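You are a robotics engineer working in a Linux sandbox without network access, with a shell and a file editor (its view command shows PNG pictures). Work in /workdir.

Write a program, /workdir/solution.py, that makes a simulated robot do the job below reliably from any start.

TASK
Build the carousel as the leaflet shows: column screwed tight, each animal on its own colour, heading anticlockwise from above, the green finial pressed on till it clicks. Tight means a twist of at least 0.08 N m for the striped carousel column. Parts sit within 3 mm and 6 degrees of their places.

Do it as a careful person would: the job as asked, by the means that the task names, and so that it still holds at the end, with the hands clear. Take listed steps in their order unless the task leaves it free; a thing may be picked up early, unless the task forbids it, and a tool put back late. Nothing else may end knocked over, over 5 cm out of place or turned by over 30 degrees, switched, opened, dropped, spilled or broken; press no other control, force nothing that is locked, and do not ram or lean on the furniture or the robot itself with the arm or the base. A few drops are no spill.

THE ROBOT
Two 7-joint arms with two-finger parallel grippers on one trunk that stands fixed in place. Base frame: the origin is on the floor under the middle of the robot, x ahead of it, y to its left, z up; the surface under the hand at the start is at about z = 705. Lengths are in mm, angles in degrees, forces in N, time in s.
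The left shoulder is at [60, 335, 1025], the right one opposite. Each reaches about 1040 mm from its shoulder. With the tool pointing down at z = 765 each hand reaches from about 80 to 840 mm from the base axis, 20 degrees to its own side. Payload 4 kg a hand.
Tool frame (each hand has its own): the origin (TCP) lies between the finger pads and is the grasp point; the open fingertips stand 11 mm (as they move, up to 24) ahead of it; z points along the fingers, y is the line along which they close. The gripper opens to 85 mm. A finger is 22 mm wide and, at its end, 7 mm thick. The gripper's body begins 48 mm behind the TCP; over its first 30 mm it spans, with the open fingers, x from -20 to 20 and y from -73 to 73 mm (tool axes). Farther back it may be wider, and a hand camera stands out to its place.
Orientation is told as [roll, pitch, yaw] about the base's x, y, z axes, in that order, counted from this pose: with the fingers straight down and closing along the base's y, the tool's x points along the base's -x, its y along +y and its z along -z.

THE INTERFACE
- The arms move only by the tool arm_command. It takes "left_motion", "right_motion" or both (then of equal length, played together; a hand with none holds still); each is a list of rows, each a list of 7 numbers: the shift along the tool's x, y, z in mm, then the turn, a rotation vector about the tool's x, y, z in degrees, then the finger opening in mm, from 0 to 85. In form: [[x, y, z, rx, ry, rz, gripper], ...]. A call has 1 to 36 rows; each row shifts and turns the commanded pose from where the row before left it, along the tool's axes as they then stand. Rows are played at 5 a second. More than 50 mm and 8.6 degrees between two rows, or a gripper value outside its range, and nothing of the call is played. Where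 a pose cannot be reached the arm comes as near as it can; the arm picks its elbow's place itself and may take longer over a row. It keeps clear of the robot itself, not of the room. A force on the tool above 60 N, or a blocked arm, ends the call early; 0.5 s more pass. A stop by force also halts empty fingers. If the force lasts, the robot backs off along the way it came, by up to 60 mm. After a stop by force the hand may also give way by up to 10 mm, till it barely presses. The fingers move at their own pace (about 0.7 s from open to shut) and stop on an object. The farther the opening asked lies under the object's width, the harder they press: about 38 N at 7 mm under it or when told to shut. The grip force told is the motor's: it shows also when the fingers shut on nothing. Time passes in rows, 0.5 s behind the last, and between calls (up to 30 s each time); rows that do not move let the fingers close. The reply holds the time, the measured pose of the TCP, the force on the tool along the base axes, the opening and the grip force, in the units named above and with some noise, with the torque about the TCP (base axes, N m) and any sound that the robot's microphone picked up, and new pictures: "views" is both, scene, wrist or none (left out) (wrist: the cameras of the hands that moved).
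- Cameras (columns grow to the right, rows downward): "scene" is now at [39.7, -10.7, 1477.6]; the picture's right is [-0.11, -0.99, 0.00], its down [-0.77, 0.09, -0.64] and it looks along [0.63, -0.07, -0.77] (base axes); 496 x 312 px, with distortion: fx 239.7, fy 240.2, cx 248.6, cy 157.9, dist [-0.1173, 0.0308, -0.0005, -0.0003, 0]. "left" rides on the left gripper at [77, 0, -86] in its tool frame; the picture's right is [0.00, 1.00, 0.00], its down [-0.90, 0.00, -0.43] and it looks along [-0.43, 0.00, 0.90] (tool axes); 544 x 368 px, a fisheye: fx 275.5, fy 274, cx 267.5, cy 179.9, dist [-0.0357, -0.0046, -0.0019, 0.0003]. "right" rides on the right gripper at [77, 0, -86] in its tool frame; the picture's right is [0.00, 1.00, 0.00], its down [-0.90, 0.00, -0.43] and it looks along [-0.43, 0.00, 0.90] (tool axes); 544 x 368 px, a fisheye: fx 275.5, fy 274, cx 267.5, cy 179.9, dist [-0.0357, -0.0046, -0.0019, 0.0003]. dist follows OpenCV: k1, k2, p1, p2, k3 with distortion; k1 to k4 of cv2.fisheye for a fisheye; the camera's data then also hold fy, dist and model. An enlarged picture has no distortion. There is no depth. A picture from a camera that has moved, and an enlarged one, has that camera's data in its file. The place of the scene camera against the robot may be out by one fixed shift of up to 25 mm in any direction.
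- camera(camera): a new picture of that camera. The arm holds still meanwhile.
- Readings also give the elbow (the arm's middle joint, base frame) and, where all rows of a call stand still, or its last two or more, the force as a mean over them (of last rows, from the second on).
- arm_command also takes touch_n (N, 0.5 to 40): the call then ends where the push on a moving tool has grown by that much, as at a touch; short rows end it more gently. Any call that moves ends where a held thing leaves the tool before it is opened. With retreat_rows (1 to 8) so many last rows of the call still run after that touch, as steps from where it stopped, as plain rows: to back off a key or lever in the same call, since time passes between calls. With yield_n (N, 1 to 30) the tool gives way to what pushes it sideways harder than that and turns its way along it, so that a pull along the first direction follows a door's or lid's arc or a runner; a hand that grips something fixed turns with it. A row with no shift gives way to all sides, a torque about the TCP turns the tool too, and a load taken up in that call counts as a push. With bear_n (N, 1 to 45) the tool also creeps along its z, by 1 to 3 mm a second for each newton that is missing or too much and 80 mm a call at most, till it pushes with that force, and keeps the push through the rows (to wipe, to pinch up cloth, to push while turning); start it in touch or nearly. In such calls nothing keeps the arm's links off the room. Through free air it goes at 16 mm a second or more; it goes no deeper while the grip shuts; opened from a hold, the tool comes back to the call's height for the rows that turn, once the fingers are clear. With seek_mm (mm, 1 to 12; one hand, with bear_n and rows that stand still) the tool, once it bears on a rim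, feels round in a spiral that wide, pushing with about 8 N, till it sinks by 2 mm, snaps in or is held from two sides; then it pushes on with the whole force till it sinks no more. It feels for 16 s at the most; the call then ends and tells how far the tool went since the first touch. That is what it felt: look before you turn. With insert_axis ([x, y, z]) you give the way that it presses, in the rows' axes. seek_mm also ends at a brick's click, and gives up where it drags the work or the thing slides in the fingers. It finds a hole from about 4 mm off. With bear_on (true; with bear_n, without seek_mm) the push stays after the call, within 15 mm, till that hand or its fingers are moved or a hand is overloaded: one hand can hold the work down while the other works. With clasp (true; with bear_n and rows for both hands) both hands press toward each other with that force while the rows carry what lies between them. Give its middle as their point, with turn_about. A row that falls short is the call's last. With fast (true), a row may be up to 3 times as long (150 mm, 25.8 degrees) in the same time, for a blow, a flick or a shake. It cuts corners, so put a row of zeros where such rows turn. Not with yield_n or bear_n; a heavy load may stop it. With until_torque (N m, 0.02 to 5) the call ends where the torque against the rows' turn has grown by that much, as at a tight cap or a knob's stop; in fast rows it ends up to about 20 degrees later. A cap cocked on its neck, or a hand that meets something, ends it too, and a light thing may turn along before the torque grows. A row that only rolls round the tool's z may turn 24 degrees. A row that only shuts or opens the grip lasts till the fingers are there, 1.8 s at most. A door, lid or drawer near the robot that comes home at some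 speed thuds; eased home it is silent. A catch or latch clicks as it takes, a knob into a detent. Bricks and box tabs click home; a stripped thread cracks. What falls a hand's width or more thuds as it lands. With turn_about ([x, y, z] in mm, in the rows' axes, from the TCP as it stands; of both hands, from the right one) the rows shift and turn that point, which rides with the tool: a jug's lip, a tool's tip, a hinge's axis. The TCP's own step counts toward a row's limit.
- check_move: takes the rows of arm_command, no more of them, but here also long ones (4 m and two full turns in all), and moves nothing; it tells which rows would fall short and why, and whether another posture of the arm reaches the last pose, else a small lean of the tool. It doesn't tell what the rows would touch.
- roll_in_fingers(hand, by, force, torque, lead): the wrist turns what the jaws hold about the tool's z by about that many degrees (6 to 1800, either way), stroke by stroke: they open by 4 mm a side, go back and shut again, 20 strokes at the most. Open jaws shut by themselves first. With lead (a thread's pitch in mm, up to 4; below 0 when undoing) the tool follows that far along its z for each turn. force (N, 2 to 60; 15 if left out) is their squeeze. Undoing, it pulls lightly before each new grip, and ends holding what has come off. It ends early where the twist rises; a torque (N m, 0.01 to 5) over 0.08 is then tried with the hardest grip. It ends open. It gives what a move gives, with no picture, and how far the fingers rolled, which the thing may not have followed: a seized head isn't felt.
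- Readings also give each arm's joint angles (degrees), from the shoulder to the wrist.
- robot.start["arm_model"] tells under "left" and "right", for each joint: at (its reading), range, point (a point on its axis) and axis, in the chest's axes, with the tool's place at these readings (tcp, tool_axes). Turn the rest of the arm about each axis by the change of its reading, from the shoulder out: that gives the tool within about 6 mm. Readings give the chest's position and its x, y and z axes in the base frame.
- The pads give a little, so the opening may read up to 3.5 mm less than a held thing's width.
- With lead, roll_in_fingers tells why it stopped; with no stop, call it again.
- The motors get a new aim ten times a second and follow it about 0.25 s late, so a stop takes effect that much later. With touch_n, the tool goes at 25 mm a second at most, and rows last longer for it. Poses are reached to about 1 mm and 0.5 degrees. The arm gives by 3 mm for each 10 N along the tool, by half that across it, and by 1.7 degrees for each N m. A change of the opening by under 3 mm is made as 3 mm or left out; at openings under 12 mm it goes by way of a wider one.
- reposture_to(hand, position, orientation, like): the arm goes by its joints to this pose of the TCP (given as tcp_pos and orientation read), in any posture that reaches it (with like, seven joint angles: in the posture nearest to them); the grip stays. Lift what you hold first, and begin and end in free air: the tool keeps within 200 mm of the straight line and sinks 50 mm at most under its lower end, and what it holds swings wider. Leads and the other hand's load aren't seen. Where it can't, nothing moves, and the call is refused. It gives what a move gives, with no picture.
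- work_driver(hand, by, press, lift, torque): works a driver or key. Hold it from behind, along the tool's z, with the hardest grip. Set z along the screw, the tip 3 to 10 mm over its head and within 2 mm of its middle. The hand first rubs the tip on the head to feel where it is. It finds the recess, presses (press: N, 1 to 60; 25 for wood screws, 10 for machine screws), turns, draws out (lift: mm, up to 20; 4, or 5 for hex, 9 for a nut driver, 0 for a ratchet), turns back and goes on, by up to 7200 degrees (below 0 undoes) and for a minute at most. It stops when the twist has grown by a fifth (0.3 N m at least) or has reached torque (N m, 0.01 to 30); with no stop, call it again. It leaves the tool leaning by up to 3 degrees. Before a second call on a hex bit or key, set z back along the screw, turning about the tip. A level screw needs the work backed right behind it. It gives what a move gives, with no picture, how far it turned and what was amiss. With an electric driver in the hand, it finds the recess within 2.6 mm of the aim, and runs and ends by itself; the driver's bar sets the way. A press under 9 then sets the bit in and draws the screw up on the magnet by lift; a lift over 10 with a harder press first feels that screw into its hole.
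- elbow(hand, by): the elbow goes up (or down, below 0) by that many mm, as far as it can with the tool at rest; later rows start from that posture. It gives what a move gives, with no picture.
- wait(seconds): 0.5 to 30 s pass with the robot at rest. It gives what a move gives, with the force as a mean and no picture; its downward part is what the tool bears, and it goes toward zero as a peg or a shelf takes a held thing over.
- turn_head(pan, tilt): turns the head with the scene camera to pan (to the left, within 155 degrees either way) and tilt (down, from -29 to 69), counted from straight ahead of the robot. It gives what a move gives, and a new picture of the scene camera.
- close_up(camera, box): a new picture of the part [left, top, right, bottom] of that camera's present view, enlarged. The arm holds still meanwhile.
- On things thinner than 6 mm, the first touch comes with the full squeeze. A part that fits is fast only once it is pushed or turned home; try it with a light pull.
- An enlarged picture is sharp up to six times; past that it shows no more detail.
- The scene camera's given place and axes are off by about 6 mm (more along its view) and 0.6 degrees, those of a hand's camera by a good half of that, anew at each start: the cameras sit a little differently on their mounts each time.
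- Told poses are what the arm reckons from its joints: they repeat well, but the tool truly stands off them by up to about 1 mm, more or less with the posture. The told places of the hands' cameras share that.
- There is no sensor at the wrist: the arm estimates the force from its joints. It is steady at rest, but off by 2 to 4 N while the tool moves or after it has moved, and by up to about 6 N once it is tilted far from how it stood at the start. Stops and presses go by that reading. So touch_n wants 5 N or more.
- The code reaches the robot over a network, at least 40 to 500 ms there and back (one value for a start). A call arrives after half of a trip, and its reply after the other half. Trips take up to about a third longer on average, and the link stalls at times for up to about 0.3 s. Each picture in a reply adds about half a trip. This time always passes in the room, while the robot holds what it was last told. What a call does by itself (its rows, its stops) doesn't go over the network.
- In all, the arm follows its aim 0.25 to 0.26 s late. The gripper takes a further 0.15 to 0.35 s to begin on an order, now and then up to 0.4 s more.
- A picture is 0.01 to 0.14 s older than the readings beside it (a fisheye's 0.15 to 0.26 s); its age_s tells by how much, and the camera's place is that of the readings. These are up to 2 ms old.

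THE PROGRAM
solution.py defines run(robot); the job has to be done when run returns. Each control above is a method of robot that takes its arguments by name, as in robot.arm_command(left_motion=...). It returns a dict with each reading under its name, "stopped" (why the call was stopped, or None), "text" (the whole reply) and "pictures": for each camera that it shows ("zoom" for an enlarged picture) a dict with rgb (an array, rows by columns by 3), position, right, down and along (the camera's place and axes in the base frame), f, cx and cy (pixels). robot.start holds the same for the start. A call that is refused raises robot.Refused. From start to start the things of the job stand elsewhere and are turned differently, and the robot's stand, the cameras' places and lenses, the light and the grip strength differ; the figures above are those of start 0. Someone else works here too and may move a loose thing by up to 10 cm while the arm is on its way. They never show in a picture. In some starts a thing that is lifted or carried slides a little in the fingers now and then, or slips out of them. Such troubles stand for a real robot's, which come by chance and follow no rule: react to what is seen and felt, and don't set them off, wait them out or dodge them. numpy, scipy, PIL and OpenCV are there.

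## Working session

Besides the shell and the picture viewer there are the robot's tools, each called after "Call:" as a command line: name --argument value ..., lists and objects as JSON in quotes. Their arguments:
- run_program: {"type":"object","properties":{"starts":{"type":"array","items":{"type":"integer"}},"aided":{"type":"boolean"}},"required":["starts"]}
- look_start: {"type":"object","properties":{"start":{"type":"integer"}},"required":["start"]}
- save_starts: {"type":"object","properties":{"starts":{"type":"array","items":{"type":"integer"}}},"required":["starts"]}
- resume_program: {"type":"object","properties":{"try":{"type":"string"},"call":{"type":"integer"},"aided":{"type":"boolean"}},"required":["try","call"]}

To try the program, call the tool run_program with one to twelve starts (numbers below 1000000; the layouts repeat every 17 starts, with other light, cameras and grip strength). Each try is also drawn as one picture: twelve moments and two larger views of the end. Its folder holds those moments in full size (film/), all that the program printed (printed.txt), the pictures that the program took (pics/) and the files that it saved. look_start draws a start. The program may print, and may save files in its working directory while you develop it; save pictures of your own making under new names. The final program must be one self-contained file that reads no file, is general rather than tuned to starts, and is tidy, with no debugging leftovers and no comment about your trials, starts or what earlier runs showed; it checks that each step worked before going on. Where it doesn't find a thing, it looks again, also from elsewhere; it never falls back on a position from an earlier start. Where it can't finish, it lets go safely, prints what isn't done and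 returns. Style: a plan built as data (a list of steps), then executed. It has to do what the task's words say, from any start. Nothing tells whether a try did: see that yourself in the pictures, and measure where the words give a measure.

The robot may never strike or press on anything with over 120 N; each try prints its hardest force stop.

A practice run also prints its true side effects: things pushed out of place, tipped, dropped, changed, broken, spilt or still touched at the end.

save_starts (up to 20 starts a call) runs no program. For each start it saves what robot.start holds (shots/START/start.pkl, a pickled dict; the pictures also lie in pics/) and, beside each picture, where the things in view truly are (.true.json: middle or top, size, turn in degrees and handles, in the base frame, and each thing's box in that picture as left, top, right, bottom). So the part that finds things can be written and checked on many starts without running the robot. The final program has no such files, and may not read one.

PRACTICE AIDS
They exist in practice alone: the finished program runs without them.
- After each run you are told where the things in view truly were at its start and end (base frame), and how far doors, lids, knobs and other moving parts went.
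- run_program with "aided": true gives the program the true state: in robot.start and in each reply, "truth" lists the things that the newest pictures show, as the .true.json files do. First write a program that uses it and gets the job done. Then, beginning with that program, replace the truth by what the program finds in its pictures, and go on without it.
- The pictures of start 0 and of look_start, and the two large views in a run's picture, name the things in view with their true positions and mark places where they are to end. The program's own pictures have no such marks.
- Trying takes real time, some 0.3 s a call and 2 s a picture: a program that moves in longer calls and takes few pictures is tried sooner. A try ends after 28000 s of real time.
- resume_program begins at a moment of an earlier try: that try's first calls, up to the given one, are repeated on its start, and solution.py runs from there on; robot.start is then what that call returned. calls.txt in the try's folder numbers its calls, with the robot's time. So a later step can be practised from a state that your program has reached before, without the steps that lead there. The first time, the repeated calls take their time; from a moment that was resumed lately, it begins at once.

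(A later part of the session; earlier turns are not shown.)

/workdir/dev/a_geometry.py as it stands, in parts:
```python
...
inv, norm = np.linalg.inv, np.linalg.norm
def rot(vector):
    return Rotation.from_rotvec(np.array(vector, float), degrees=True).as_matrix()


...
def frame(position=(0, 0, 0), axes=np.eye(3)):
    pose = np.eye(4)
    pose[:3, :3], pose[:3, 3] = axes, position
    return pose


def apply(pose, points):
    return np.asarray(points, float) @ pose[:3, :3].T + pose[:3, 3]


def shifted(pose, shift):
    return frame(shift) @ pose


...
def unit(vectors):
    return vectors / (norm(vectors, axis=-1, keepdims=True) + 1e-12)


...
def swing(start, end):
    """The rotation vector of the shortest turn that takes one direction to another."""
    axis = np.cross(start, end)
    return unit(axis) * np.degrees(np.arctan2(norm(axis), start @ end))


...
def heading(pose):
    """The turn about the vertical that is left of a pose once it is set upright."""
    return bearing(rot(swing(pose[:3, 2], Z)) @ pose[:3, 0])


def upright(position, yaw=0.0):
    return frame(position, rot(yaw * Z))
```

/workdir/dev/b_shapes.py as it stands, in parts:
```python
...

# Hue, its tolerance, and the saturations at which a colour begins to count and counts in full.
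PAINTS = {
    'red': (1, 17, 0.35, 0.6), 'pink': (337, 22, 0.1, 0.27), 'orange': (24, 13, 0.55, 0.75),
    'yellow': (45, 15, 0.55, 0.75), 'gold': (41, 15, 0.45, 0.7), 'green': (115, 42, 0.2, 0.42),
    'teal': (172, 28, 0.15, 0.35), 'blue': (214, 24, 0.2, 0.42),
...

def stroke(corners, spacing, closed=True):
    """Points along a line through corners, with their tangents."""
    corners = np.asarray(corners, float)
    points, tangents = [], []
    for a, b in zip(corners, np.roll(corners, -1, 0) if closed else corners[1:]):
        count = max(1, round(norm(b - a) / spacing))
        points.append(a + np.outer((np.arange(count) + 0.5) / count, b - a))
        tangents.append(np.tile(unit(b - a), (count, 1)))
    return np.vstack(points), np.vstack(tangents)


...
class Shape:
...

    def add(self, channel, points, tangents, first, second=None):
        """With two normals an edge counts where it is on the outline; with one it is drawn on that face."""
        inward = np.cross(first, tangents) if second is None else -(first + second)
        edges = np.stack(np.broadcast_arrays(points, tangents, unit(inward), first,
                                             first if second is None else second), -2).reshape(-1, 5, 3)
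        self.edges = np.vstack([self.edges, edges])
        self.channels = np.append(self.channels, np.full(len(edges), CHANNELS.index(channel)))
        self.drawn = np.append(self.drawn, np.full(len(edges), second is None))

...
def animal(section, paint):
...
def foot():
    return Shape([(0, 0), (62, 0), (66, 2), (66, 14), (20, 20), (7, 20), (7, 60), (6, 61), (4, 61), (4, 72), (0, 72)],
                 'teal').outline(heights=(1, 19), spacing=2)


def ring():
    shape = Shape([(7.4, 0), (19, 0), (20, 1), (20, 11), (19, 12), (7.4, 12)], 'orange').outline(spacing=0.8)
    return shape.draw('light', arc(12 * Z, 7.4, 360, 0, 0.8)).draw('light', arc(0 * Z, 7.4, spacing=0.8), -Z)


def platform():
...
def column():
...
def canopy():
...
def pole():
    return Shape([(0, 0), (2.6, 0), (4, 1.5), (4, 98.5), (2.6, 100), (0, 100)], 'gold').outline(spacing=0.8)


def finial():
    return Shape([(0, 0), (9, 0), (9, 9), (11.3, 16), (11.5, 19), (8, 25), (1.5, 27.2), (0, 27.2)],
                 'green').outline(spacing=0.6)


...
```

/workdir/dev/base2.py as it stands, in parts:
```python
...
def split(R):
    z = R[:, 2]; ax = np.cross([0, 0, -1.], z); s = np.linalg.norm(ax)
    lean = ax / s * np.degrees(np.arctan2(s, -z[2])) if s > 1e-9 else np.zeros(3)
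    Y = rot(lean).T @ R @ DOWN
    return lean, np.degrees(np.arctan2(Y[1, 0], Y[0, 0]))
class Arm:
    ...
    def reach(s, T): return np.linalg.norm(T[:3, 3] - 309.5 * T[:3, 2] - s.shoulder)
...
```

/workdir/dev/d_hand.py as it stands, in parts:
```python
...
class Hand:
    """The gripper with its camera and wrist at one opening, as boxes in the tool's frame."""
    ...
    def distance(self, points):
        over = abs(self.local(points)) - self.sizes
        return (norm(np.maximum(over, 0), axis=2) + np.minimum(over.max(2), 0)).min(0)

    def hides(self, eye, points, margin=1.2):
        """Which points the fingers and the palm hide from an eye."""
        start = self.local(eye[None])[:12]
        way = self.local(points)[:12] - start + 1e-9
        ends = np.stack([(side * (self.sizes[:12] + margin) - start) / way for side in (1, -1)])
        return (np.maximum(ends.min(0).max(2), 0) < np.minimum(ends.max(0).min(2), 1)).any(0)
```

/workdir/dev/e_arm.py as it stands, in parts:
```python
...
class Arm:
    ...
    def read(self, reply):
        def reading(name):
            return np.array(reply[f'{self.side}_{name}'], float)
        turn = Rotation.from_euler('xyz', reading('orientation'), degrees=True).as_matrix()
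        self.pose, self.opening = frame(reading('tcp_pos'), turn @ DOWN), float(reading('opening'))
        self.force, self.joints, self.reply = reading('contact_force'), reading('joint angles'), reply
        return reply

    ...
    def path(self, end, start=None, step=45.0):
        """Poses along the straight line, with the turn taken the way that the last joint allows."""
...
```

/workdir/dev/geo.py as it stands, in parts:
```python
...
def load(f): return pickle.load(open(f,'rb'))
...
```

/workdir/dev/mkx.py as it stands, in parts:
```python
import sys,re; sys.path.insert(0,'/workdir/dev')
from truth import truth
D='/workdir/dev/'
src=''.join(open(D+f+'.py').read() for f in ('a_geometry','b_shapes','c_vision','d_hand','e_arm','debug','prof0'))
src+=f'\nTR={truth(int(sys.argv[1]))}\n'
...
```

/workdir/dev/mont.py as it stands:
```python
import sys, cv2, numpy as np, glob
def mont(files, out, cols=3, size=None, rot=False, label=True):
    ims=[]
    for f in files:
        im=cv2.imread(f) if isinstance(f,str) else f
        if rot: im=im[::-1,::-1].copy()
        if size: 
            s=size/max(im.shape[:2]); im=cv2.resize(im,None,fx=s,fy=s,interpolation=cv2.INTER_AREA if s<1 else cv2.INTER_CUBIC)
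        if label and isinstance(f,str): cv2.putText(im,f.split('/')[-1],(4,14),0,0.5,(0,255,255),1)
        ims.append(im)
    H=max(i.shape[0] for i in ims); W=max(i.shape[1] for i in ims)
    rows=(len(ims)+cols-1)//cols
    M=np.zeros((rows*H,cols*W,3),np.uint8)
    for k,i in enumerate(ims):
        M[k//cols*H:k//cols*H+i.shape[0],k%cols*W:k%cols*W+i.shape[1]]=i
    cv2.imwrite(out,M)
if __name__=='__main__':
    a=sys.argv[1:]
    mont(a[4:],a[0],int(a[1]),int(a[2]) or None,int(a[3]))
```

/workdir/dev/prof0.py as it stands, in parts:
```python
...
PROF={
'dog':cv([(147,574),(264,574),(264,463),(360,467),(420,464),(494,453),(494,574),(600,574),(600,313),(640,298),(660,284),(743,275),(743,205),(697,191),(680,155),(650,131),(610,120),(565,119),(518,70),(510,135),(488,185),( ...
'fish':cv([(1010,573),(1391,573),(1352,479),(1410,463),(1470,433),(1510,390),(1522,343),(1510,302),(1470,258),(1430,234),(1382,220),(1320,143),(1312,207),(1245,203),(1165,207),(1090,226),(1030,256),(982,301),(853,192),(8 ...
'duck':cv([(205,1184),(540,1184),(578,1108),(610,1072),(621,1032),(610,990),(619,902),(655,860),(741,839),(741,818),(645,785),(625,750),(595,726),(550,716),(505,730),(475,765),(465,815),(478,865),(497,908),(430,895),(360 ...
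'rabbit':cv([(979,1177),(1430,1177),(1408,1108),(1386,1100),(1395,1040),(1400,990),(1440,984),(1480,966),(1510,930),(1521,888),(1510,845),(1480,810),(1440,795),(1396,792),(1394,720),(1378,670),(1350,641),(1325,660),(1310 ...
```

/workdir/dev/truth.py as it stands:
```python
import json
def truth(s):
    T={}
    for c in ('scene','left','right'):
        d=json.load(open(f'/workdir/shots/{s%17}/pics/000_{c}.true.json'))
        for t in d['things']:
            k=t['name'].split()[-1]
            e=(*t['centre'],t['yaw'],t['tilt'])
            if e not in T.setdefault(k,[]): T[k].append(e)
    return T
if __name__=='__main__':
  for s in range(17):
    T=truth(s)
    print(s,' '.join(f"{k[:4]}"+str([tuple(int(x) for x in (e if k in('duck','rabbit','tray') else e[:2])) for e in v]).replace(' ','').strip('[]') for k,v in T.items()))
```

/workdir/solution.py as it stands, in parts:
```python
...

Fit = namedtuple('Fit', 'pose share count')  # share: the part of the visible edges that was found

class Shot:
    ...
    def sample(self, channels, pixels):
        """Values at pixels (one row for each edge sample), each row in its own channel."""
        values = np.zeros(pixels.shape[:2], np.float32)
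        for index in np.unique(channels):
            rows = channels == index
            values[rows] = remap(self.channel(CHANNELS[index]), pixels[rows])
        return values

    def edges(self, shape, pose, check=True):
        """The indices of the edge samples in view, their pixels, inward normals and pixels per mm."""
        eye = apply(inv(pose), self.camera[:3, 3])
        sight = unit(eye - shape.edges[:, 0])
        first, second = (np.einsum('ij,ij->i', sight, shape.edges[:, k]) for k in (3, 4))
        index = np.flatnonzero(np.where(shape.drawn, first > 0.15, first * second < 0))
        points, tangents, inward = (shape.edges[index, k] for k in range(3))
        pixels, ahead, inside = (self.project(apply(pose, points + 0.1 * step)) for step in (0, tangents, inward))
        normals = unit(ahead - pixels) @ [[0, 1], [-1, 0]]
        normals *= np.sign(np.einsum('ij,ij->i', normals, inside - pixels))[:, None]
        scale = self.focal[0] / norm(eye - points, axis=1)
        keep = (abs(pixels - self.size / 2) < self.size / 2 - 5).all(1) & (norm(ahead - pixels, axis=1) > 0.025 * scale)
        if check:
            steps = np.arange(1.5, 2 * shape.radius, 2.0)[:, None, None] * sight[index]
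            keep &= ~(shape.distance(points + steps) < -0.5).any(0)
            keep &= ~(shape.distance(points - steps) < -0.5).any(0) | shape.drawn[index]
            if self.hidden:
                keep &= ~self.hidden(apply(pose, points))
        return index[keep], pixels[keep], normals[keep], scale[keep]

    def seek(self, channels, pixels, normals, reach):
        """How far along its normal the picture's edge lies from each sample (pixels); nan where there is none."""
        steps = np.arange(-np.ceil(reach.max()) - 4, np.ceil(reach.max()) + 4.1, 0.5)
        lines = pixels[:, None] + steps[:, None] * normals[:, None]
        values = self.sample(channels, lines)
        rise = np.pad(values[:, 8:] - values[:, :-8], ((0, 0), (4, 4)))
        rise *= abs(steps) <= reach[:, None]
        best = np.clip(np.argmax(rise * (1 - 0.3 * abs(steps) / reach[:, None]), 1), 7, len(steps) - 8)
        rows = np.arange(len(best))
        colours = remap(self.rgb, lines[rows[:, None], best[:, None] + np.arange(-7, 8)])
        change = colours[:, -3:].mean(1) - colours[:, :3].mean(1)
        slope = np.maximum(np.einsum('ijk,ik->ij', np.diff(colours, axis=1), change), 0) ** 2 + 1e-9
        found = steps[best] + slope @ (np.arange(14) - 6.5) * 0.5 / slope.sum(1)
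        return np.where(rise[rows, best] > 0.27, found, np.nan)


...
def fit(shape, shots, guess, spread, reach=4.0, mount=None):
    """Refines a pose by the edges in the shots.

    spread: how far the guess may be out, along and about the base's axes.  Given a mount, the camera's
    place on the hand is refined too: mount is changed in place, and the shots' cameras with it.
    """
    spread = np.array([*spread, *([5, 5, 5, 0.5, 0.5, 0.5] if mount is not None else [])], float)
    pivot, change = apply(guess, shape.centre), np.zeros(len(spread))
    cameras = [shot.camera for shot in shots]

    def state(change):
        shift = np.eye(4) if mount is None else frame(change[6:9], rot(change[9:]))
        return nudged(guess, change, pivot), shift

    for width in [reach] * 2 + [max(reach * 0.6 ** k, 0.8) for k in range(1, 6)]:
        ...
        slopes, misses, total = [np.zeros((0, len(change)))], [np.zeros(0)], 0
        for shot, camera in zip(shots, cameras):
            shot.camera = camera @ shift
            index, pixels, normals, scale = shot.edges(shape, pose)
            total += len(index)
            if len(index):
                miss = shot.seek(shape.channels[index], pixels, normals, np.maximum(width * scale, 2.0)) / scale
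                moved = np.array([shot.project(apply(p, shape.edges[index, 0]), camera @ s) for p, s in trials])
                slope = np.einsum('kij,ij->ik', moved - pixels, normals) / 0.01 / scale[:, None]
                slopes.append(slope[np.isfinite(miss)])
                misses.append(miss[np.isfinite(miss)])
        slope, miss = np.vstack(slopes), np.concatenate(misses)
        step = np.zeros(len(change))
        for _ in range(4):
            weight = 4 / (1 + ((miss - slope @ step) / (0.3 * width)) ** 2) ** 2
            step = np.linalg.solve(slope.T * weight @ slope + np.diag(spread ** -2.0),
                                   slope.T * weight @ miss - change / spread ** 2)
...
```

View /workdir/tmp/a.png

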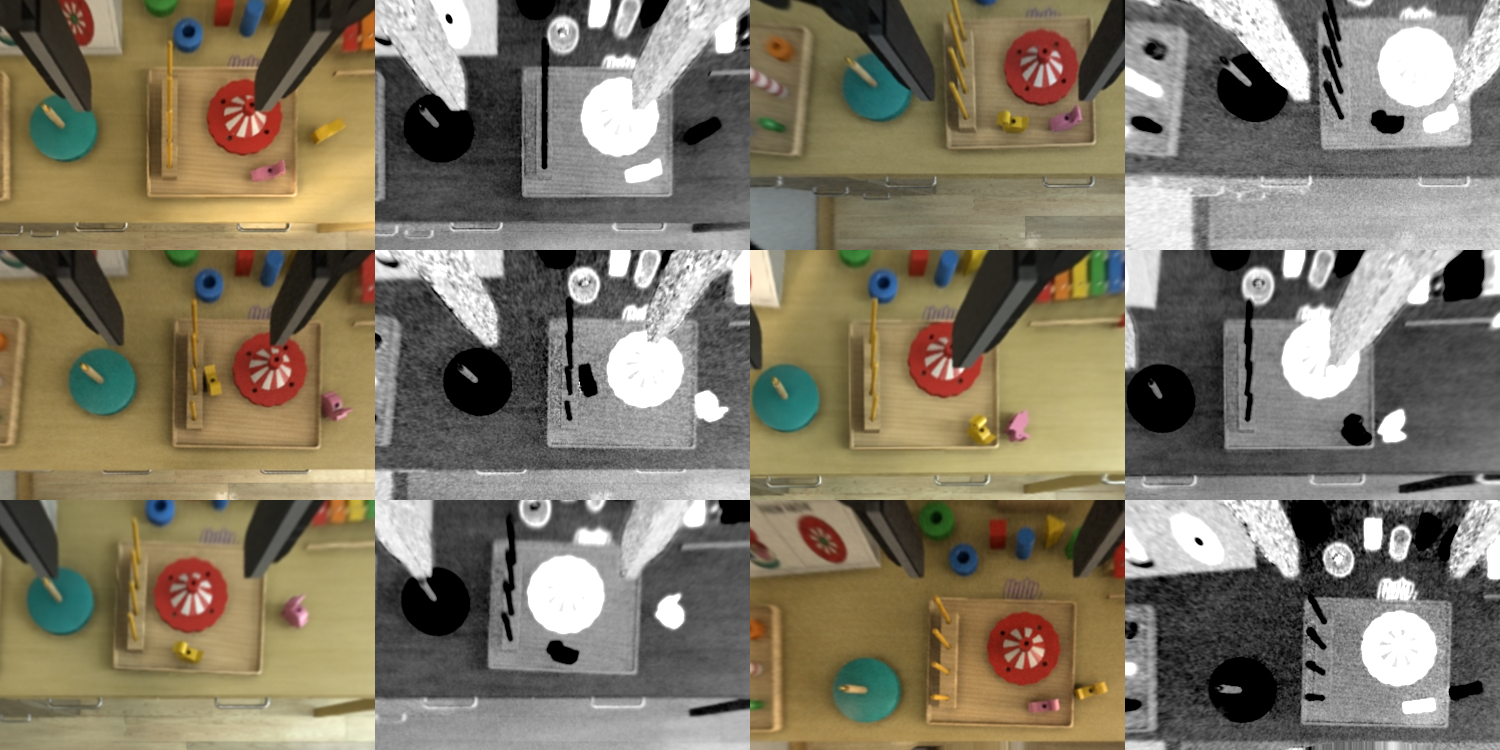

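```bash
cd /workdir; mkdir -p dev/old; cp dev/[a-e]_*.py dev/debug.py dev/old/; python3 - <<'EOF'
import sys; sys.path.insert(0,'dev')
from prof0 import PROF
for k,v in PROF.items(): print(k,[(round(a,1),round(b,1)) for a,b in v])
import pickle
st=pickle.load(open('shots/0/start.pkl','rb'))
for j in st['arm_model']['left']['joints']: print(j)
print({k:v for k,v in st['pictures']['left'].items() if k!='rgb'})
import glob
for f in sorted(glob.glob('runs/007*/s0*.pkl'))[:36:3]:
    d=pickle.load(open(f,'rb')); p=d['picture']; print(f[-8:],p['rgb'].shape,p['f'],p['cx'],p['cy'],(p['position']-d['camera'][:3,3]).round(2))
EOF
grep -n "FIT" runs/007_start9/printed.txt runs/011_start9/printed.txt runs/012_start9/printed.txt | cut -d: -f3- | cut -c1-110
```

```text
dog [(-19.9, -0.0), (-10.2, -0.0), (-10.2, 9.2), (-2.2, 8.9), (2.8, 9.2), (9.0, 10.1), (9.0, -0.0), (17.8, -0.0), (17.8, 21.8), (21.1, 23.0), (22.8, 24.2), (29.7, 24.9), (29.7, 30.8), (25.9, 31.9), (24.5, 34.9), (22.0, 36.9), (18.6, 37.8), (14.9, 37.9), (11.0, 42.0), (10.3, 36.6), (8.5, 32.4), (8.5, 25.7), (1.1, 26.6), (-4.7, 26.8), (-12.2, 25.7), (-18.9, 23.0), (-25.1, 32.3), (-27.9, 30.8), (-22.1, 16.1), (-19.9, 14.3)]
fish [(-14.8, 0.0), (16.9, 0.0), (13.7, 7.8), (18.5, 9.2), (23.5, 11.7), (26.8, 15.2), (27.8, 19.2), (26.8, 22.6), (23.5, 26.2), (20.2, 28.2), (16.2, 29.4), (11.0, 35.8), (10.3, 30.5), (4.8, 30.8), (-1.9, 30.5), (-8.2, 28.9), (-13.2, 26.4), (-17.2, 22.7), (-27.9, 31.8), (-27.9, 6.9), (-17.2, 15.3), (-13.3, 11.8), (-9.2, 9.6)]
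duck [(-14.7, 0.0), (13.2, 0.0), (16.4, 6.3), (19.0, 9.3), (19.9, 12.7), (19.0, 16.2), (19.8, 23.5), (22.8, 27.0), (29.9, 28.8), (29.9, 30.5), (21.9, 33.2), (20.3, 36.2), (17.8, 38.2), (14.0, 39.0), (10.3, 37.8), (7.8, 34.9), (7.0, 30.8), (8.0, 26.6), (9.6, 23.0), (4.0, 24.1), (-1.8, 24.5), (-9.3, 23.9), (-16.1, 22.0), (-27.6, 27.8), (-23.3, 14.5), (-23.7, 12.7), (-22.9, 9.3), (-19.7, 5.9), (-17.2, 4.5)]
rabbit [(-16.9, 0.0), (20.7, 0.0), (18.8, 5.8), (17.0, 6.4), (17.8, 11.4), (18.2, 15.6), (21.5, 16.1), (24.8, 17.6), (27.3, 20.6), (28.2, 24.1), (27.3, 27.7), (24.8, 30.6), (21.5, 31.9), (17.8, 32.1), (17.7, 38.1), (16.3, 42.3), (14.0, 44.7), (11.9, 43.1), (10.7, 38.9), (10.5, 33.9), (11.3, 28.9), (9.4, 24.1), (3.2, 25.9), (-3.5, 26.6), (-10.2, 25.8), (-16.0, 23.1), (-20.2, 19.4), (-21.8, 15.8), (-24.8, 15.4), (-27.0, 13.5), (-28.0, 10.6), (-27.0, 7.7), (-24.8, 6.0), (-22.2, 5.8), (-19.3, 7.1), (-16.9, 4.9)]
 FIT platform [1, 2, 3, 4, 5] [673.94 267.7  711.19] yaw -28.6 tilt [0.05 0.1 ] 0.98 3237
 FIT foot [6, 7, 8] [631.66 -56.55 705.41] yaw 0.2 tilt [0.35 0.07] 0.95 591
 FIT ring [12, 13] [715.25 115.13 711.34] yaw 0.1 tilt [2.02 0.75] 0.9 389
 FIT ring [14] [715.82 115.08 710.69] yaw -0.0 tilt [0.06 0.14] 0.91 217
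 FIT ring_held [15] [716.73 115.27 861.27] yaw 0.0 tilt [-0.02 -0.23] 0.75 135
 FIT ring_held [16] [631.71 -57.38 783.39] yaw -0.1 tilt [-0.12  0.17] 0.85 153
 FIT ring [17, 18] [632.65 -55.6  725.58] yaw 0.0 tilt [ 3.55 -0.  ] 0.72 308
 FIT platform [19] [674.24 267.22 711.15] yaw -28.6 tilt [0.12 0.04] 0.94 516
 FIT platform_held [20] [674.75 267.59 871.51] yaw -28.6 tilt [-0.04  0.04] 0.95 434
 FIT platform_held [21] [631.48 -57.4  782.74] yaw -58.9 tilt [0.14 0.12] 0.94 433
 FIT platform [22, 23] [632.11 -56.63 737.13] yaw -58.8 tilt [0.12 0.05] 0.98 1212
 FIT column [24, 25] [635.62 118.75 713.82] yaw -0.4 tilt [0.28 0.04] 0.56 228
 FIT column [26] [636.63 119.   713.31] yaw 0.1 tilt [0.11 0.22] 0.61 151
 FIT column_held [27] [636.94 118.76 853.42] yaw 0.0 tilt [0.4  0.18] 0.77 176
 FIT column_held [28] [632.24 -57.18 781.62] yaw -19.9 tilt [0.41 0.45] 0.75 172
 FIT column [33, 34] [624.85 -48.84 772.25] yaw 1.1 tilt [0.34 1.05] 0.48 208
 FIT foot [35, 36] [631.66 -56.55 705.41] yaw 0.0 tilt [0. 0.] 0.0 0
 FIT canopy [1, 2, 3, 4] [ 664.89 -394.66  711.1 ] yaw -34.7 tilt [ 0.09 -0.05] 0.93 2756
 FIT platform [5, 6] [629.57 -57.03 735.75] yaw -44.7 tilt [ 0.03 -0.14] 0.99 1313
 FIT pole [7, 8] [ 559.29 -247.23  711.25] yaw 0.0 tilt [-1.63  0.19] 0.91 163
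 FIT pole [9] [ 556.86 -244.67  708.61] yaw -0.0 tilt [-0.06  0.9 ] 0.81 221
 FIT pole_held [10] [ 559.05 -246.36  839.3 ] yaw 0.0 tilt [-1.73 -0.97] 0.92 142
 FIT pole_held [11] [667.53 -93.84 757.85] yaw -29.9 tilt [ 0.05 -0.29] 0.97 142
 FIT pole [12, 13] [ 608.76 -248.65  710.99] yaw -0.0 tilt [-1.61  0.22] 0.94 167
 FIT pole [14] [ 606.74 -245.88  708.4 ] yaw 0.1 tilt [-0.08  0.73] 0.83 227
 FIT pole_held [15] [ 608.08 -247.95  838.64] yaw -0.1 tilt [-1.34 -0.08] 0.95 143
 FIT pole_held [16] [664.82 -18.55 758.7 ] yaw 45.4 tilt [ 0.69 -0.71] 0.53 89
 FIT pole [17, 18] [ 658.93 -246.19  710.5 ] yaw -0.0 tilt [ 0.79 -0.1 ] 0.75 219
 FIT pole [19] [ 656.98 -246.99  708.55] yaw -0.0 tilt [-0.03  0.18] 0.79 215
 FIT pole_held [20] [ 656.29 -246.23  838.14] yaw 0.2 tilt [ 0.77 -0.9 ] 0.97 138
 FIT pole_held [21] [590.21 -18.68 756.48] yaw -30.0 tilt [ 0.18 -0.1 ] 0.84 121
 FIT pole [22, 23] [ 708.22 -249.63  711.13] yaw -0.0 tilt [-1.71  0.21] 0.94 182
 FIT pole [24] [ 708.5  -246.78  709.94] yaw 0.1 tilt [-0.07 -0.38] 0.78 213
 FIT pole_held [25] [ 707.18 -247.84  836.8 ] yaw 0.5 tilt [-1.59 -1.24] 0.99 154
 FIT pole_held [26] [592.91 -92.92 757.31] yaw 45.5 tilt [ 0.83 -0.6 ] 0.53 83
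 FIT platform [27, 28] [629.61 -57.   735.54] yaw -45.8 tilt [-0.25 -0.09] 0.87 909
 FIT pole [29, 30] [667.34 -94.48 740.  ] yaw -0.0 tilt [ 0.03 -0.29] 0.87 54
 FIT pole [31, 32] [667.73 -20.75 738.7 ] yaw -0.0 tilt [ 0.14 -0.23] 0.5 31
 FIT pole [33, 34] [593.29 -17.95 738.8 ] yaw -0.0 tilt [-1.27  1.22] 0.71 44
 FIT pole [35, 36] [591.46 -94.02 739.44] yaw -0.0 tilt [-0.17 -0.22] 0.77 48
 FIT rabbit [1, 2] [ 549.24 -438.18  712.6 ] yaw -79.0 tilt [ 0.29 -1.15] 0.5 208
 FIT rabbit [3] [ 549.22 -438.58  711.61] yaw -79.1 tilt [ 0.14 -0.92] 0.44 88
 FIT rabbit_held [4] [ 549.09 -439.91  878.65] yaw -76.2 tilt [-1.93  0.63] 0.26 39
 FIT rabbit_held [5] [589.92 -95.22 847.4 ] yaw -44.8 tilt [-1.43  0.42] 0.21 31
 FIT fish [6, 7] [555.72 192.86 711.09] yaw -105.1 tilt [-2.06 -3.07] 0.57 248
 FIT fish [8] [554.54 194.96 711.06] yaw -105.7 tilt [ 0.21 -0.12] 0.89 202
 FIT fish_held [9] [554.5  193.98 881.06] yaw -105.5 tilt [0.32 0.18] 0.67 136
 FIT fish_held [10] [591.73 -16.72 847.58] yaw -136.4 tilt [0.13 0.3 ] 0.71 145
 FIT platform [11] [629.51 -57.73 737.02] yaw -46.7 tilt [-0.07 -0.03] 0.83 547
 FIT platform [12] [629.43 -58.33 737.17] yaw 35.7 tilt [-0.13  0.14] 0.85 455
 FIT platform [13] [629.26 -58.24 737.58] yaw 117.6 tilt [-0.06  0.08] 0.88 419
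 FIT dog [14, 15] [557.6  308.35 710.39] yaw -85.3 tilt [-0.52 -0.42] 0.74 329
 FIT dog [16] [558.08 308.49 711.69] yaw -85.5 tilt [0.01 0.37] 0.66 134
 FIT dog_held [17] [556.59 307.6  878.01] yaw -85.5 tilt [-0.39 -0.02] 0.42 67
 FIT dog_held [18] [604.62 -11.85 848.79] yaw -152.9 tilt [ 0.44 -0.34] 0.7 115
 FIT platform [19] [629.39 -57.99 737.62] yaw 116.9 tilt [-0.05 -0.01] 0.7 464
 FIT duck [20, 21] [ 546.1  -338.24  711.6 ] yaw 85.3 tilt [1.04 0.01] 0.93 352
 FIT duck [22] [ 546.95 -338.73  710.15] yaw 85.3 tilt [ 0.21 -0.27] 0.98 204
 FIT duck_held [23] [ 546.78 -337.18  879.7 ] yaw 85.5 tilt [ 0.57 -0.16] 0.83 139
 FIT duck_held [24] [581.31 -82.84 846.19] yaw -63.2 tilt [0.19 0.01] 0.38 64
 FIT platform [25] [629.18 -57.49 735.81] yaw 118.6 tilt [-0.21 -0.19] 0.64 422
 FIT canopy [28] [ 664.26 -398.6   711.5 ] yaw -34.4 tilt [0.02 0.2 ] 0.93 685
 FIT canopy [29] [ 664.43 -397.89  711.37] yaw -34.4 tilt [0.09 0.01] 0.9 576
 FIT canopy_held [30] [ 663.22 -397.69  910.34] yaw -34.4 tilt [0.02 0.06] 0.74 344
 FIT canopy_held [31] [629.59 -57.55 879.94] yaw -61.7 tilt [-0.27 -0.32] 0.84 392
 FIT finial [32, 33] [562.25 125.07 716.59] yaw -0.1 tilt [-0.4  -0.21] 0.06 22
 FIT finial [34] [562.65 125.57 716.55] yaw -0.0 tilt [ 0.01 -0.05] 0.01 2
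 FIT finial_held [35] [562.11 123.81 901.94] yaw -0.1 tilt [0.38 3.29] 0.85 117
 FIT finial_held [36] [628.43 -58.11 878.01] yaw -19.9 tilt [1.1  2.88] 0.68 94Traceback (most recent call last):
  File "<stdin>", line 6, in <module>
KeyError: 'joints'
```

```bash
cd /workdir; python3 - <<'EOF'
import re
s=open('dev/b_shapes.py').read()
a=s.index('# Hue, its'); b=s.index('def stroke')
s=s[:a]+'''# Colours as log(red / green), log(blue / green), which shade and brightness hardly change.
PAINTS = {'red': (1.05, -0.25), 'pink': (0.5, 0.08), 'orange': (0.57, -0.88), 'yellow': (0.24, -1.15),
          'green': (-0.55, -0.65), 'teal': (-0.8, -0.1), 'blue': (-0.5, 0.38), 'white': (0.03, -0.07),
          'wood': (0.19, -0.4)}
CHANNELS = list(PAINTS) + ['light', 'tray']


'''+s[b:]
s=s.replace("'gold'","'yellow'")
s=s.replace('''    def add(self, channel''','''    def crossed(self, points, eye):
        """Whether the solid lies in front of each point as seen from an eye, and whether behind it."""
        sight = unit(eye - points)
        nearest = np.einsum('ij,ij->i', self.centre - points, sight)
        near = norm(points + nearest[:, None] * sight - self.centre, axis=1) < self.radius
        steps = nearest[near] + np.arange(-self.radius, self.radius, 2.0)[:, None]
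        inside = self.distance(points[near] + steps[..., None] * sight[near]) < -0.5
        result = np.zeros((2, len(points)), bool)
        result[:, near] = (inside & (steps > 1)).any(0), (inside & (steps < -1)).any(0)
        return result

    def hides(self, points, eye):
        return self.crossed(points, eye)[0]

    def add(self, channel''')
open('dev/b_shapes.py','w').write(s)
s=open('dev/d_hand.py').read()
s=s.replace("def hides(self, eye, points, margin=1.2):","def hides(self, points, eye, margin=1.2):")
open('dev/d_hand.py','w').write(s)
EOF
cat > dev/c_vision.py <<'EOF'
# -------------------------------------------------------------------------------------------- vision

Fit = namedtuple('Fit', 'pose share count')  # share: the part of the edges in view that was found


def remap(image, pixels):
    return cv2.remap(image, pixels.astype(np.float32), None, cv2.INTER_LINEAR, borderMode=cv2.BORDER_REPLICATE)


def grid(reach, step, first=X, second=Y):
    steps = np.arange(-(reach // step), reach // step + 1) * step
    return np.array([a * first + b * second for a, b in product(steps, steps)])


class View:
    """What a camera at a pose can see.  An enlarged picture may be aimed off the camera's axis."""

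    def __init__(self, picture, camera, aim=np.eye(3)):
        self.picture, self.camera, self.aim = picture, camera, aim
        self.focal = np.array([picture['f'], picture.get('fy', picture['f'])])
        self.middle = np.array([picture['cx'], picture['cy']])
        self.size = np.array(picture['rgb'].shape[1::-1])
        self.blockers = []  # (shape or hand, pose)

    def project(self, points, camera=None):
        local = apply(inv((self.camera if camera is None else camera) @ frame(axes=self.aim)), points)
        off = np.hypot(local[..., 0], local[..., 1]) + 1e-9
        if self.picture.get('model') == 'fisheye':
            angle = np.minimum(np.arctan2(off, local[..., 2]), 1.5)
            spread = angle * np.polyval([*self.picture['dist'][::-1], 1], angle ** 2)
        else:
            spread = off / np.maximum(local[..., 2], 1e-3)
        return self.middle + self.focal * local[..., :2] * (spread / off)[..., None]

    def scale(self, points):
        """Pixels per mm."""
        return self.focal[0] / norm(points - self.camera[:3, 3], axis=-1)

    def sees(self, points):
        pixels = self.project(points) - self.size / 2
        seen = (abs(pixels) < self.size / 2 - 5).all(1)
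        if self.picture.get('model') == 'fisheye':
            seen &= norm(pixels, axis=1) < 0.48 * self.size[0]
        for body, pose in self.blockers:
            seen[seen] = ~body.hides(apply(inv(pose), points[seen]), apply(inv(pose), self.camera[:3, 3]))
        return seen

    def facing(self, shape, pose, most):
        """The indices of the edge samples that are on the outline or on a face turned to the camera."""
        sight = unit(apply(inv(pose), self.camera[:3, 3]) - shape.edges[:, 0])
        first, second, along = (np.einsum('ij,ij->i', sight, shape.edges[:, k]) for k in (3, 4, 1))
        index = np.flatnonzero(np.where(shape.drawn, first > 0.15, first * second < 0) & (abs(along) < 0.97))
        return index[::1 + len(index) // most]

    def edges(self, shape, pose, most=700):
        """The indices of the edge samples in plain view, their pixels and their inward normals."""
        index = self.facing(shape, pose, most)
        front, behind = shape.crossed(shape.edges[index, 0], apply(inv(pose), self.camera[:3, 3]))
        index = index[~front & (shape.drawn[index] | ~behind)]
        index = index[self.sees(apply(pose, shape.edges[index, 0]))]
        points, tangents, inward = (shape.edges[index, k] for k in range(3))
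        pixels, ahead, inside = (self.project(apply(pose, points + 0.1 * step)) for step in (0, tangents, inward))
        normals = unit(ahead - pixels) @ [[0, 1], [-1, 0]]
        return index, pixels, normals * np.sign(np.einsum('ij,ij->i', normals, inside - pixels))[:, None]


class Shot(View):
    """A picture that was taken."""

    def __init__(self, picture, camera, aim=np.eye(3)):
        super().__init__(picture, camera, aim)
        self.rgb = cv2.GaussianBlur(picture['rgb'].astype(np.float32), (0, 0), 0.7)
        self.logs = np.log(cv2.GaussianBlur(self.rgb, (0, 0), 0.8) + 6)
        self.maps = {}

    def channel(self, name):
        """For a paint: 1 where the picture has it, falling to 0 at each of the other paints."""
        if name not in self.maps:
            colour = self.logs[..., ::2] - self.logs[..., 1:2]
            if name == 'light':
                values = self.logs.max(2)
            elif name == 'tray':  # the trays are a little pinker than the table
                values = np.clip(4 * colour.sum(2), -2.5, 0.5)
            else:
                own = np.array(PAINTS[name])
                values = np.clip(np.min([(colour - other) @ (own - other) / norm(own - other) ** 2
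                                         for key, other in PAINTS.items() if key != name], 0), 0, 1.2)
            self.maps[name] = values.astype(np.float32)
        return self.maps[name]

    def sample(self, channels, pixels):
        """Values at pixels (one row for each edge sample), each row in its own channel."""
        values = np.zeros(pixels.shape[:2], np.float32)
        for index in np.unique(channels):
            rows = channels == index
            values[rows] = remap(self.channel(CHANNELS[index]), pixels[rows])
        return values

    def seek(self, channels, pixels, normals, reach):
        """How far along its normal the picture's edge lies from each sample (pixels); nan where there is none."""
        steps = np.arange(-np.ceil(reach.max()) - 5, np.ceil(reach.max()) + 5.1, 0.5)
        lines = pixels[:, None] + steps[:, None] * normals[:, None]
        values = self.sample(channels, lines)
        rise = np.pad(values[:, 10:] - values[:, :-10], ((0, 0), (5, 5))) * (abs(steps) <= reach[:, None])
        best = np.clip(np.argmax(rise * (1 - 0.3 * abs(steps) / reach[:, None]), 1), 7, len(steps) - 8)
        rows = np.arange(len(best))
        colours = remap(self.rgb, lines[rows[:, None], best[:, None] + np.arange(-7, 8)])
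        change = colours[:, -3:].mean(1) - colours[:, :3].mean(1)
        slope = np.maximum(np.einsum('ijk,ik->ij', np.diff(colours, axis=1), change), 0) ** 2 + 1e-9
        found = steps[best] + slope @ (np.arange(14) - 6.5) * 0.5 / slope.sum(1)
        return np.where(rise[rows, best] > 0.2, found, np.nan)

    def spots(self, paint, level, size, count):
        """The places at a level over the table where a blotch of this paint, of about this size, shows best."""
        points = np.stack(np.meshgrid(np.arange(*TABLE[0], 3.0), np.arange(*TABLE[1], 3.0), [level]), -1)[:, :, 0]
        painted = np.clip(2 * remap(self.channel(paint), self.project(points)) - 0.6, 0, 1)
        inner, outer = (cv2.GaussianBlur(painted, (0, 0), k * size / 3) for k in (0.35, 0.8))
        response = inner - outer
        peaks = (response == cv2.dilate(response, np.ones((int(size / 6) * 2 + 1,) * 2))) & (response > 0.02)
        found = points[peaks][np.argsort(-response[peaks])]
        return found[self.sees(found)][:count]


def search(shape, shot, poses, shifts, blur=2.5):
    """Each of poses moved by the shift that suits the picture best, with its score; the best come first."""
    ranked = []
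    for pose in poses:
        index, _, normals = shot.edges(shape, pose, most=160)
        if len(index) < 12:
            continue
        points = apply(pose, shape.edges[index, 0])
        pixels, side = shot.project(points[:, None] + shifts), (blur * shot.scale(points)[:, None] * normals)[:, None]
        inner, outer = (shot.sample(shape.channels[index], pixels + way * side) for way in (1, -1))
        scores = np.clip(inner - outer, -0.7, 0.7).sum(0) / (len(index) + 10)
        ranked.append((scores.max(), shifted(pose, shifts[scores.argmax()])))
    return sorted(ranked, key=lambda entry: -entry[0])


def fit(shape, shots, guess, spread, reach=3.0, about=None, mount=None):
    """Refines a pose by the edges in the shots.

    spread: how far the guess may be out, along and about the axes of the frame about (the base's axes
    at the shape's centre if none is given).  Given a mount, the camera's place on the hand is refined
    too: mount is changed in place, and the shots' cameras with it.
    """
    about = frame(apply(guess, shape.centre)) if about is None else about
    spread = np.array([*spread, *([] if mount is None else [8, 8, 8, 1, 1, 1]), 0.15], float)
    change, cameras = np.zeros(len(spread)), [shot.camera for shot in shots]

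    def state(change):
        shift = np.eye(4) if mount is None else frame(change[6:9], rot(change[9:12]))
        return about @ frame(change[:3], rot(change[3:6])) @ inv(about) @ guess, shift

    for width in [reach, *np.geomspace(reach, 0.8, 5)]:
        pose, shift = state(change)
        trials = [state(change + 0.01 * step) for step in np.eye(len(change))]
        rows, total = [np.zeros((0, len(change) + 3))], 0
        for shot, camera in zip(shots, cameras):
            shot.camera = camera @ shift
            index, pixels, normals = shot.edges(shape, pose)
            total += len(index)
            if len(index):
                points = shape.edges[index, 0]
                scale = shot.scale(apply(pose, points))
                miss = shot.seek(shape.channels[index], pixels, normals, np.maximum(width * scale, 2.5)) / scale
                moved = np.array([shot.project(apply(p, points), camera @ s) for p, s in trials])
                slope = np.einsum('kij,ij->ik', moved - pixels, normals) / 0.01 / scale[:, None]
                slope[:, -1] = 1  # the last unknown is how much thinner the picture draws all things
                trust = np.full(len(index), min(1, 60 / len(index)))  # neighbouring samples err together
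                rows.append(np.column_stack([slope, miss - change[-1], np.maximum(0.5, 1 / scale), trust]))
        rows = np.vstack(rows)
        rows = rows[np.isfinite(rows[:, -3])]
        slope, (miss, slack, trust), step = rows[:, :-3], rows[:, -3:].T, np.zeros(len(change))
        for _ in range(4):
            weight = trust * 4 / slack ** 2 / (1 + ((miss - slope @ step) / np.maximum(0.4 * width, slack)) ** 2) ** 2
            step = np.linalg.solve(slope.T * weight @ slope + np.diag(spread ** -2.0),
                                   slope.T * weight @ miss - change / spread ** 2)
        change += step
    pose, shift = state(change)
    for shot, camera in zip(shots, cameras):
        shot.camera = camera @ shift
    if mount is not None:
        mount[:] = mount @ shift
    count = int((abs(miss - slope @ step) < slack).sum())
    return Fit(pose, count / max(total, 1), count)


EOF
cat > dev/vt.py <<'EOF'
import sys, glob, pickle, time; sys.path.insert(0,'/workdir/dev')
for f in ('a_geometry','b_shapes','c_vision','d_hand'): exec(open(f'/workdir/dev/{f}.py').read())
from mont import mont
from truth import truth
np.set_printoptions(precision=2, suppress=True, linewidth=170)
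def NN(side): return frame([76.7,0,-86.9 if side=='left' else -85.5],Rotation.from_matrix(np.array([[0,1,0],[-.9028,0,-.43],[-.43,0,.9028]]).T).as_matrix())
MOUNT={'004':[-3.96,4.19,7.42,.35,-.18,.24],'005':[-3.41,0.75,3.5,-0.03,0.04,-0.4],'006':[-2.55,1.76,1.55,.07,.15,-.43]}
def shot_of(f):
    p=pickle.load(open(f,'rb'))
    if 'picture' in p:
        s=Shot(p['picture'],p['camera'],p.get('aim',np.eye(3))); s.blockers=[(Hand(p['opening']),p['tool'])]; s.tool=p['tool']; s.data=p; return s
    d=MOUNT[f.split('/')[-2][:3]]
    T=p['tool'] if 'tool' in p else frame(p['tcp'],p['R'])
    s=Shot(p,T@NN(p.get('side','left'))@frame(d[:3],rot(d[3:]))); s.blockers=[(Hand(85),T)]; s.tool=T; return s
def misses(shot,shape,pose,reach=.8):
    index,pixels,normals=shot.edges(shape,pose)
    if not len(index): return index,pixels,np.zeros(0)
    scale=shot.scale(apply(pose,shape.edges[index,0]))
    return index,pixels,shot.seek(shape.channels[index],pixels,normals,np.maximum(reach*scale,2.5))/scale
def overlay(shot,items,s=1,gain=1.3):
    im=cv2.resize(np.clip(shot.picture["rgb"][:,:,::-1]*float(gain),0,255).astype(np.uint8),None,fx=s,fy=s,interpolation=cv2.INTER_CUBIC)
    for shape,pose in items:
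        index,pixels,miss=misses(shot,shape,pose)
        for u,m in zip(pixels,miss):
            c=(0,255,0) if abs(m)<.25 else (255,255,0) if abs(m)<.5 else (255,0,255)
            cv2.circle(im,tuple(int(v) for v in ((u+.5)*s-.5)*16),14,c,-1,cv2.LINE_AA,4)
    return im
def show(T): return f'{T[:3,3]} yaw {heading(T):.2f} tilt {swing(Z,T[:3,2])[:2]}'
EOF
cat > dev/t9.py <<'EOF'
from vt import *
from prof0 import PROF
SH=dict(foot=foot(),ring=ring(),platform=platform(),column=column(),canopy=canopy(),pole=pole(),finial=finial(),
  dog=animal(PROF['dog'],'red'),duck=animal(PROF['duck'],'yellow'),fish=animal(PROF['fish'],'blue'),rabbit=animal(PROF['rabbit'],'pink'))
SETS={'foot':[('004',16,'foot*'),('005',10,'foot*'),('006',4,'Rfoot*')],'ring':[('004',16,'ring*')],'platform':[('004',16,'plat[01]*'),('005',10,'Lplat*')],
'column':[('004',16,'column*'),('005',10,'column*')],'canopy':[('004',16,'canopy*'),('006',4,'Rcan*')],'finial':[('004',16,'finial*'),('005',10,'finial*')],
'dog':[('004',16,'dog*'),('005',10,'dog*')],'fish':[('004',16,'fish*'),('005',10,'fish*')],'duck':[('004',16,'duck*'),('006',4,'duck*')],'rabbit':[('004',16,'rabbit*'),('006',4,'rabbit*')],'pole':[('004',16,'pole*')]}
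def load(name):
    out=[]
    for run,s,pat in SETS[name]:
        shots=[shot_of(f) for f in sorted(glob.glob(f'/workdir/runs/{run}*/{pat}.pkl'))]
        t=truth(s)[name][0]; sh=SH[name]; yaw=t[3]+(45 if name in('platform','canopy') else 0)
        g=upright([t[0],t[1],705 if name=='foot' else 711],yaw); g=g@frame([-sh.centre[0],0,0])
        out.append((shots,g))
    return out
if __name__=='__main__':
  ims=[]
  for name in sys.argv[1:]:
    for shots,g in load(name):
        t=time.time(); r=fit(SH[name],shots,g,[3,3,3,2,2,3],4); t=time.time()-t
        print(name,len(shots),'guess',g[:3,3],show(r.pose),round(r.share,2),r.count,f'{t:.2f}s')
        ims+=[overlay(s,[(SH[name],r.pose)]) for s in shots[:4]]
  mont(ims,'/workdir/tmp/a.jpg',4,450)
EOF
python3 dev/t9.py foot ring platform column canopy finial dog fish duck rabbit pole;  python3 dev/t9.py foot column  finial >/dev/null
```

```text
foot 3 guess [521.  33. 705.] [521.58  32.7  706.75] yaw 92.66 tilt [-0.2  -1.09] 0.86 407 0.16s
foot 2 guess [ 654. -120.  705.] [ 655.14 -121.1   706.16] yaw -124.45 tilt [-0.3  -0.38] 0.77 324 0.11s
foot 3 guess [ 731. -154.  705.] [ 730.88 -154.1   706.2 ] yaw -89.45 tilt [0.45 0.31] 0.9 580 0.13s
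ring 2 guess [655.01 247.05 711.  ] [655.01 247.05 711.  ] yaw -98.00 tilt [0. 0.] 0.0 0 0.01s
platform 13 guess [627. 402. 711.] [626.94 401.99 710.85] yaw -33.07 tilt [-0.02  0.03] 0.96 8355 2.04s
platform 8 guess [749. 250. 711.] [749.22 249.75 711.07] yaw -23.96 tilt [-0.06  0.05] 0.97 5166 1.27s
column 3 guess [576. 258. 711.] [576.14 257.49 711.16] yaw -97.77 tilt [0.11 0.21] 0.83 492 0.08s
column 4 guess [721.  99. 711.] [721.15  99.15 712.16] yaw -88.68 tilt [0.08 0.1 ] 0.84 966 0.14s
canopy 8 guess [ 620. -246.  711.] [ 621.36 -247.15  710.75] yaw -59.73 tilt [-0.33  0.96] 0.05 131 0.40s
canopy 8 guess [ 771. -484.  711.] [ 771.12 -483.86  711.64] yaw -32.99 tilt [-0.04 -0.09] 0.87 2622 0.41s
finial 3 guess [501. 260. 711.] [501.23 260.05 710.51] yaw -98.31 tilt [-0.4  -0.16] 0.88 423 0.09s
finial 4 guess [646.  90. 711.] [646.16  90.03 711.48] yaw -90.56 tilt [-0.17 -0.29] 0.97 670 0.12s
dog 3 guess [515.   453.18 711.  ] [515.44 453.02 710.75] yaw -90.02 tilt [ 0.18 -1.14] 0.92 635 0.14s
dog 4 guess [630.82 283.16 711.  ] [630.72 282.92 710.99] yaw -81.02 tilt [0.08 0.1 ] 0.92 897 0.18s
fish 3 guess [501.9  338.72 711.  ] [501.6  338.72 709.78] yaw -110.16 tilt [0.32 0.74] 0.84 532 0.14s
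fish 4 guess [634.94 167.71 711.  ] [635.31 168.01 711.07] yaw -101.12 tilt [-0.09  0.21] 0.89 814 0.18s
duck 3 guess [ 483.88 -224.37  711.  ] [ 482.72 -226.34  707.87] yaw 78.33 tilt [0.25 0.88] 0.08 49 0.13s
duck 4 guess [ 650.93 -427.37  711.  ] [ 651.35 -427.2   711.54] yaw 86.85 tilt [ 0.27 -0.01] 0.93 782 0.17s
rabbit 3 guess [ 484.97 -323.86  711.  ] [ 488.76 -323.24  709.8 ] yaw -85.77 tilt [-2.79  0.5 ] 0.08 50 0.14s
rabbit 4 guess [ 655.97 -527.86  711.  ] [ 656.   -527.17  711.92] yaw -78.03 tilt [ 0.19 -0.09] 0.93 813 0.18s
pole 3 guess [ 497. -134.  711.] [ 508.25 -139.59  708.88] yaw -89.91 tilt [ 0.62 -2.21] 0.58 252 0.10s
```

View /workdir/tmp/a.jpg

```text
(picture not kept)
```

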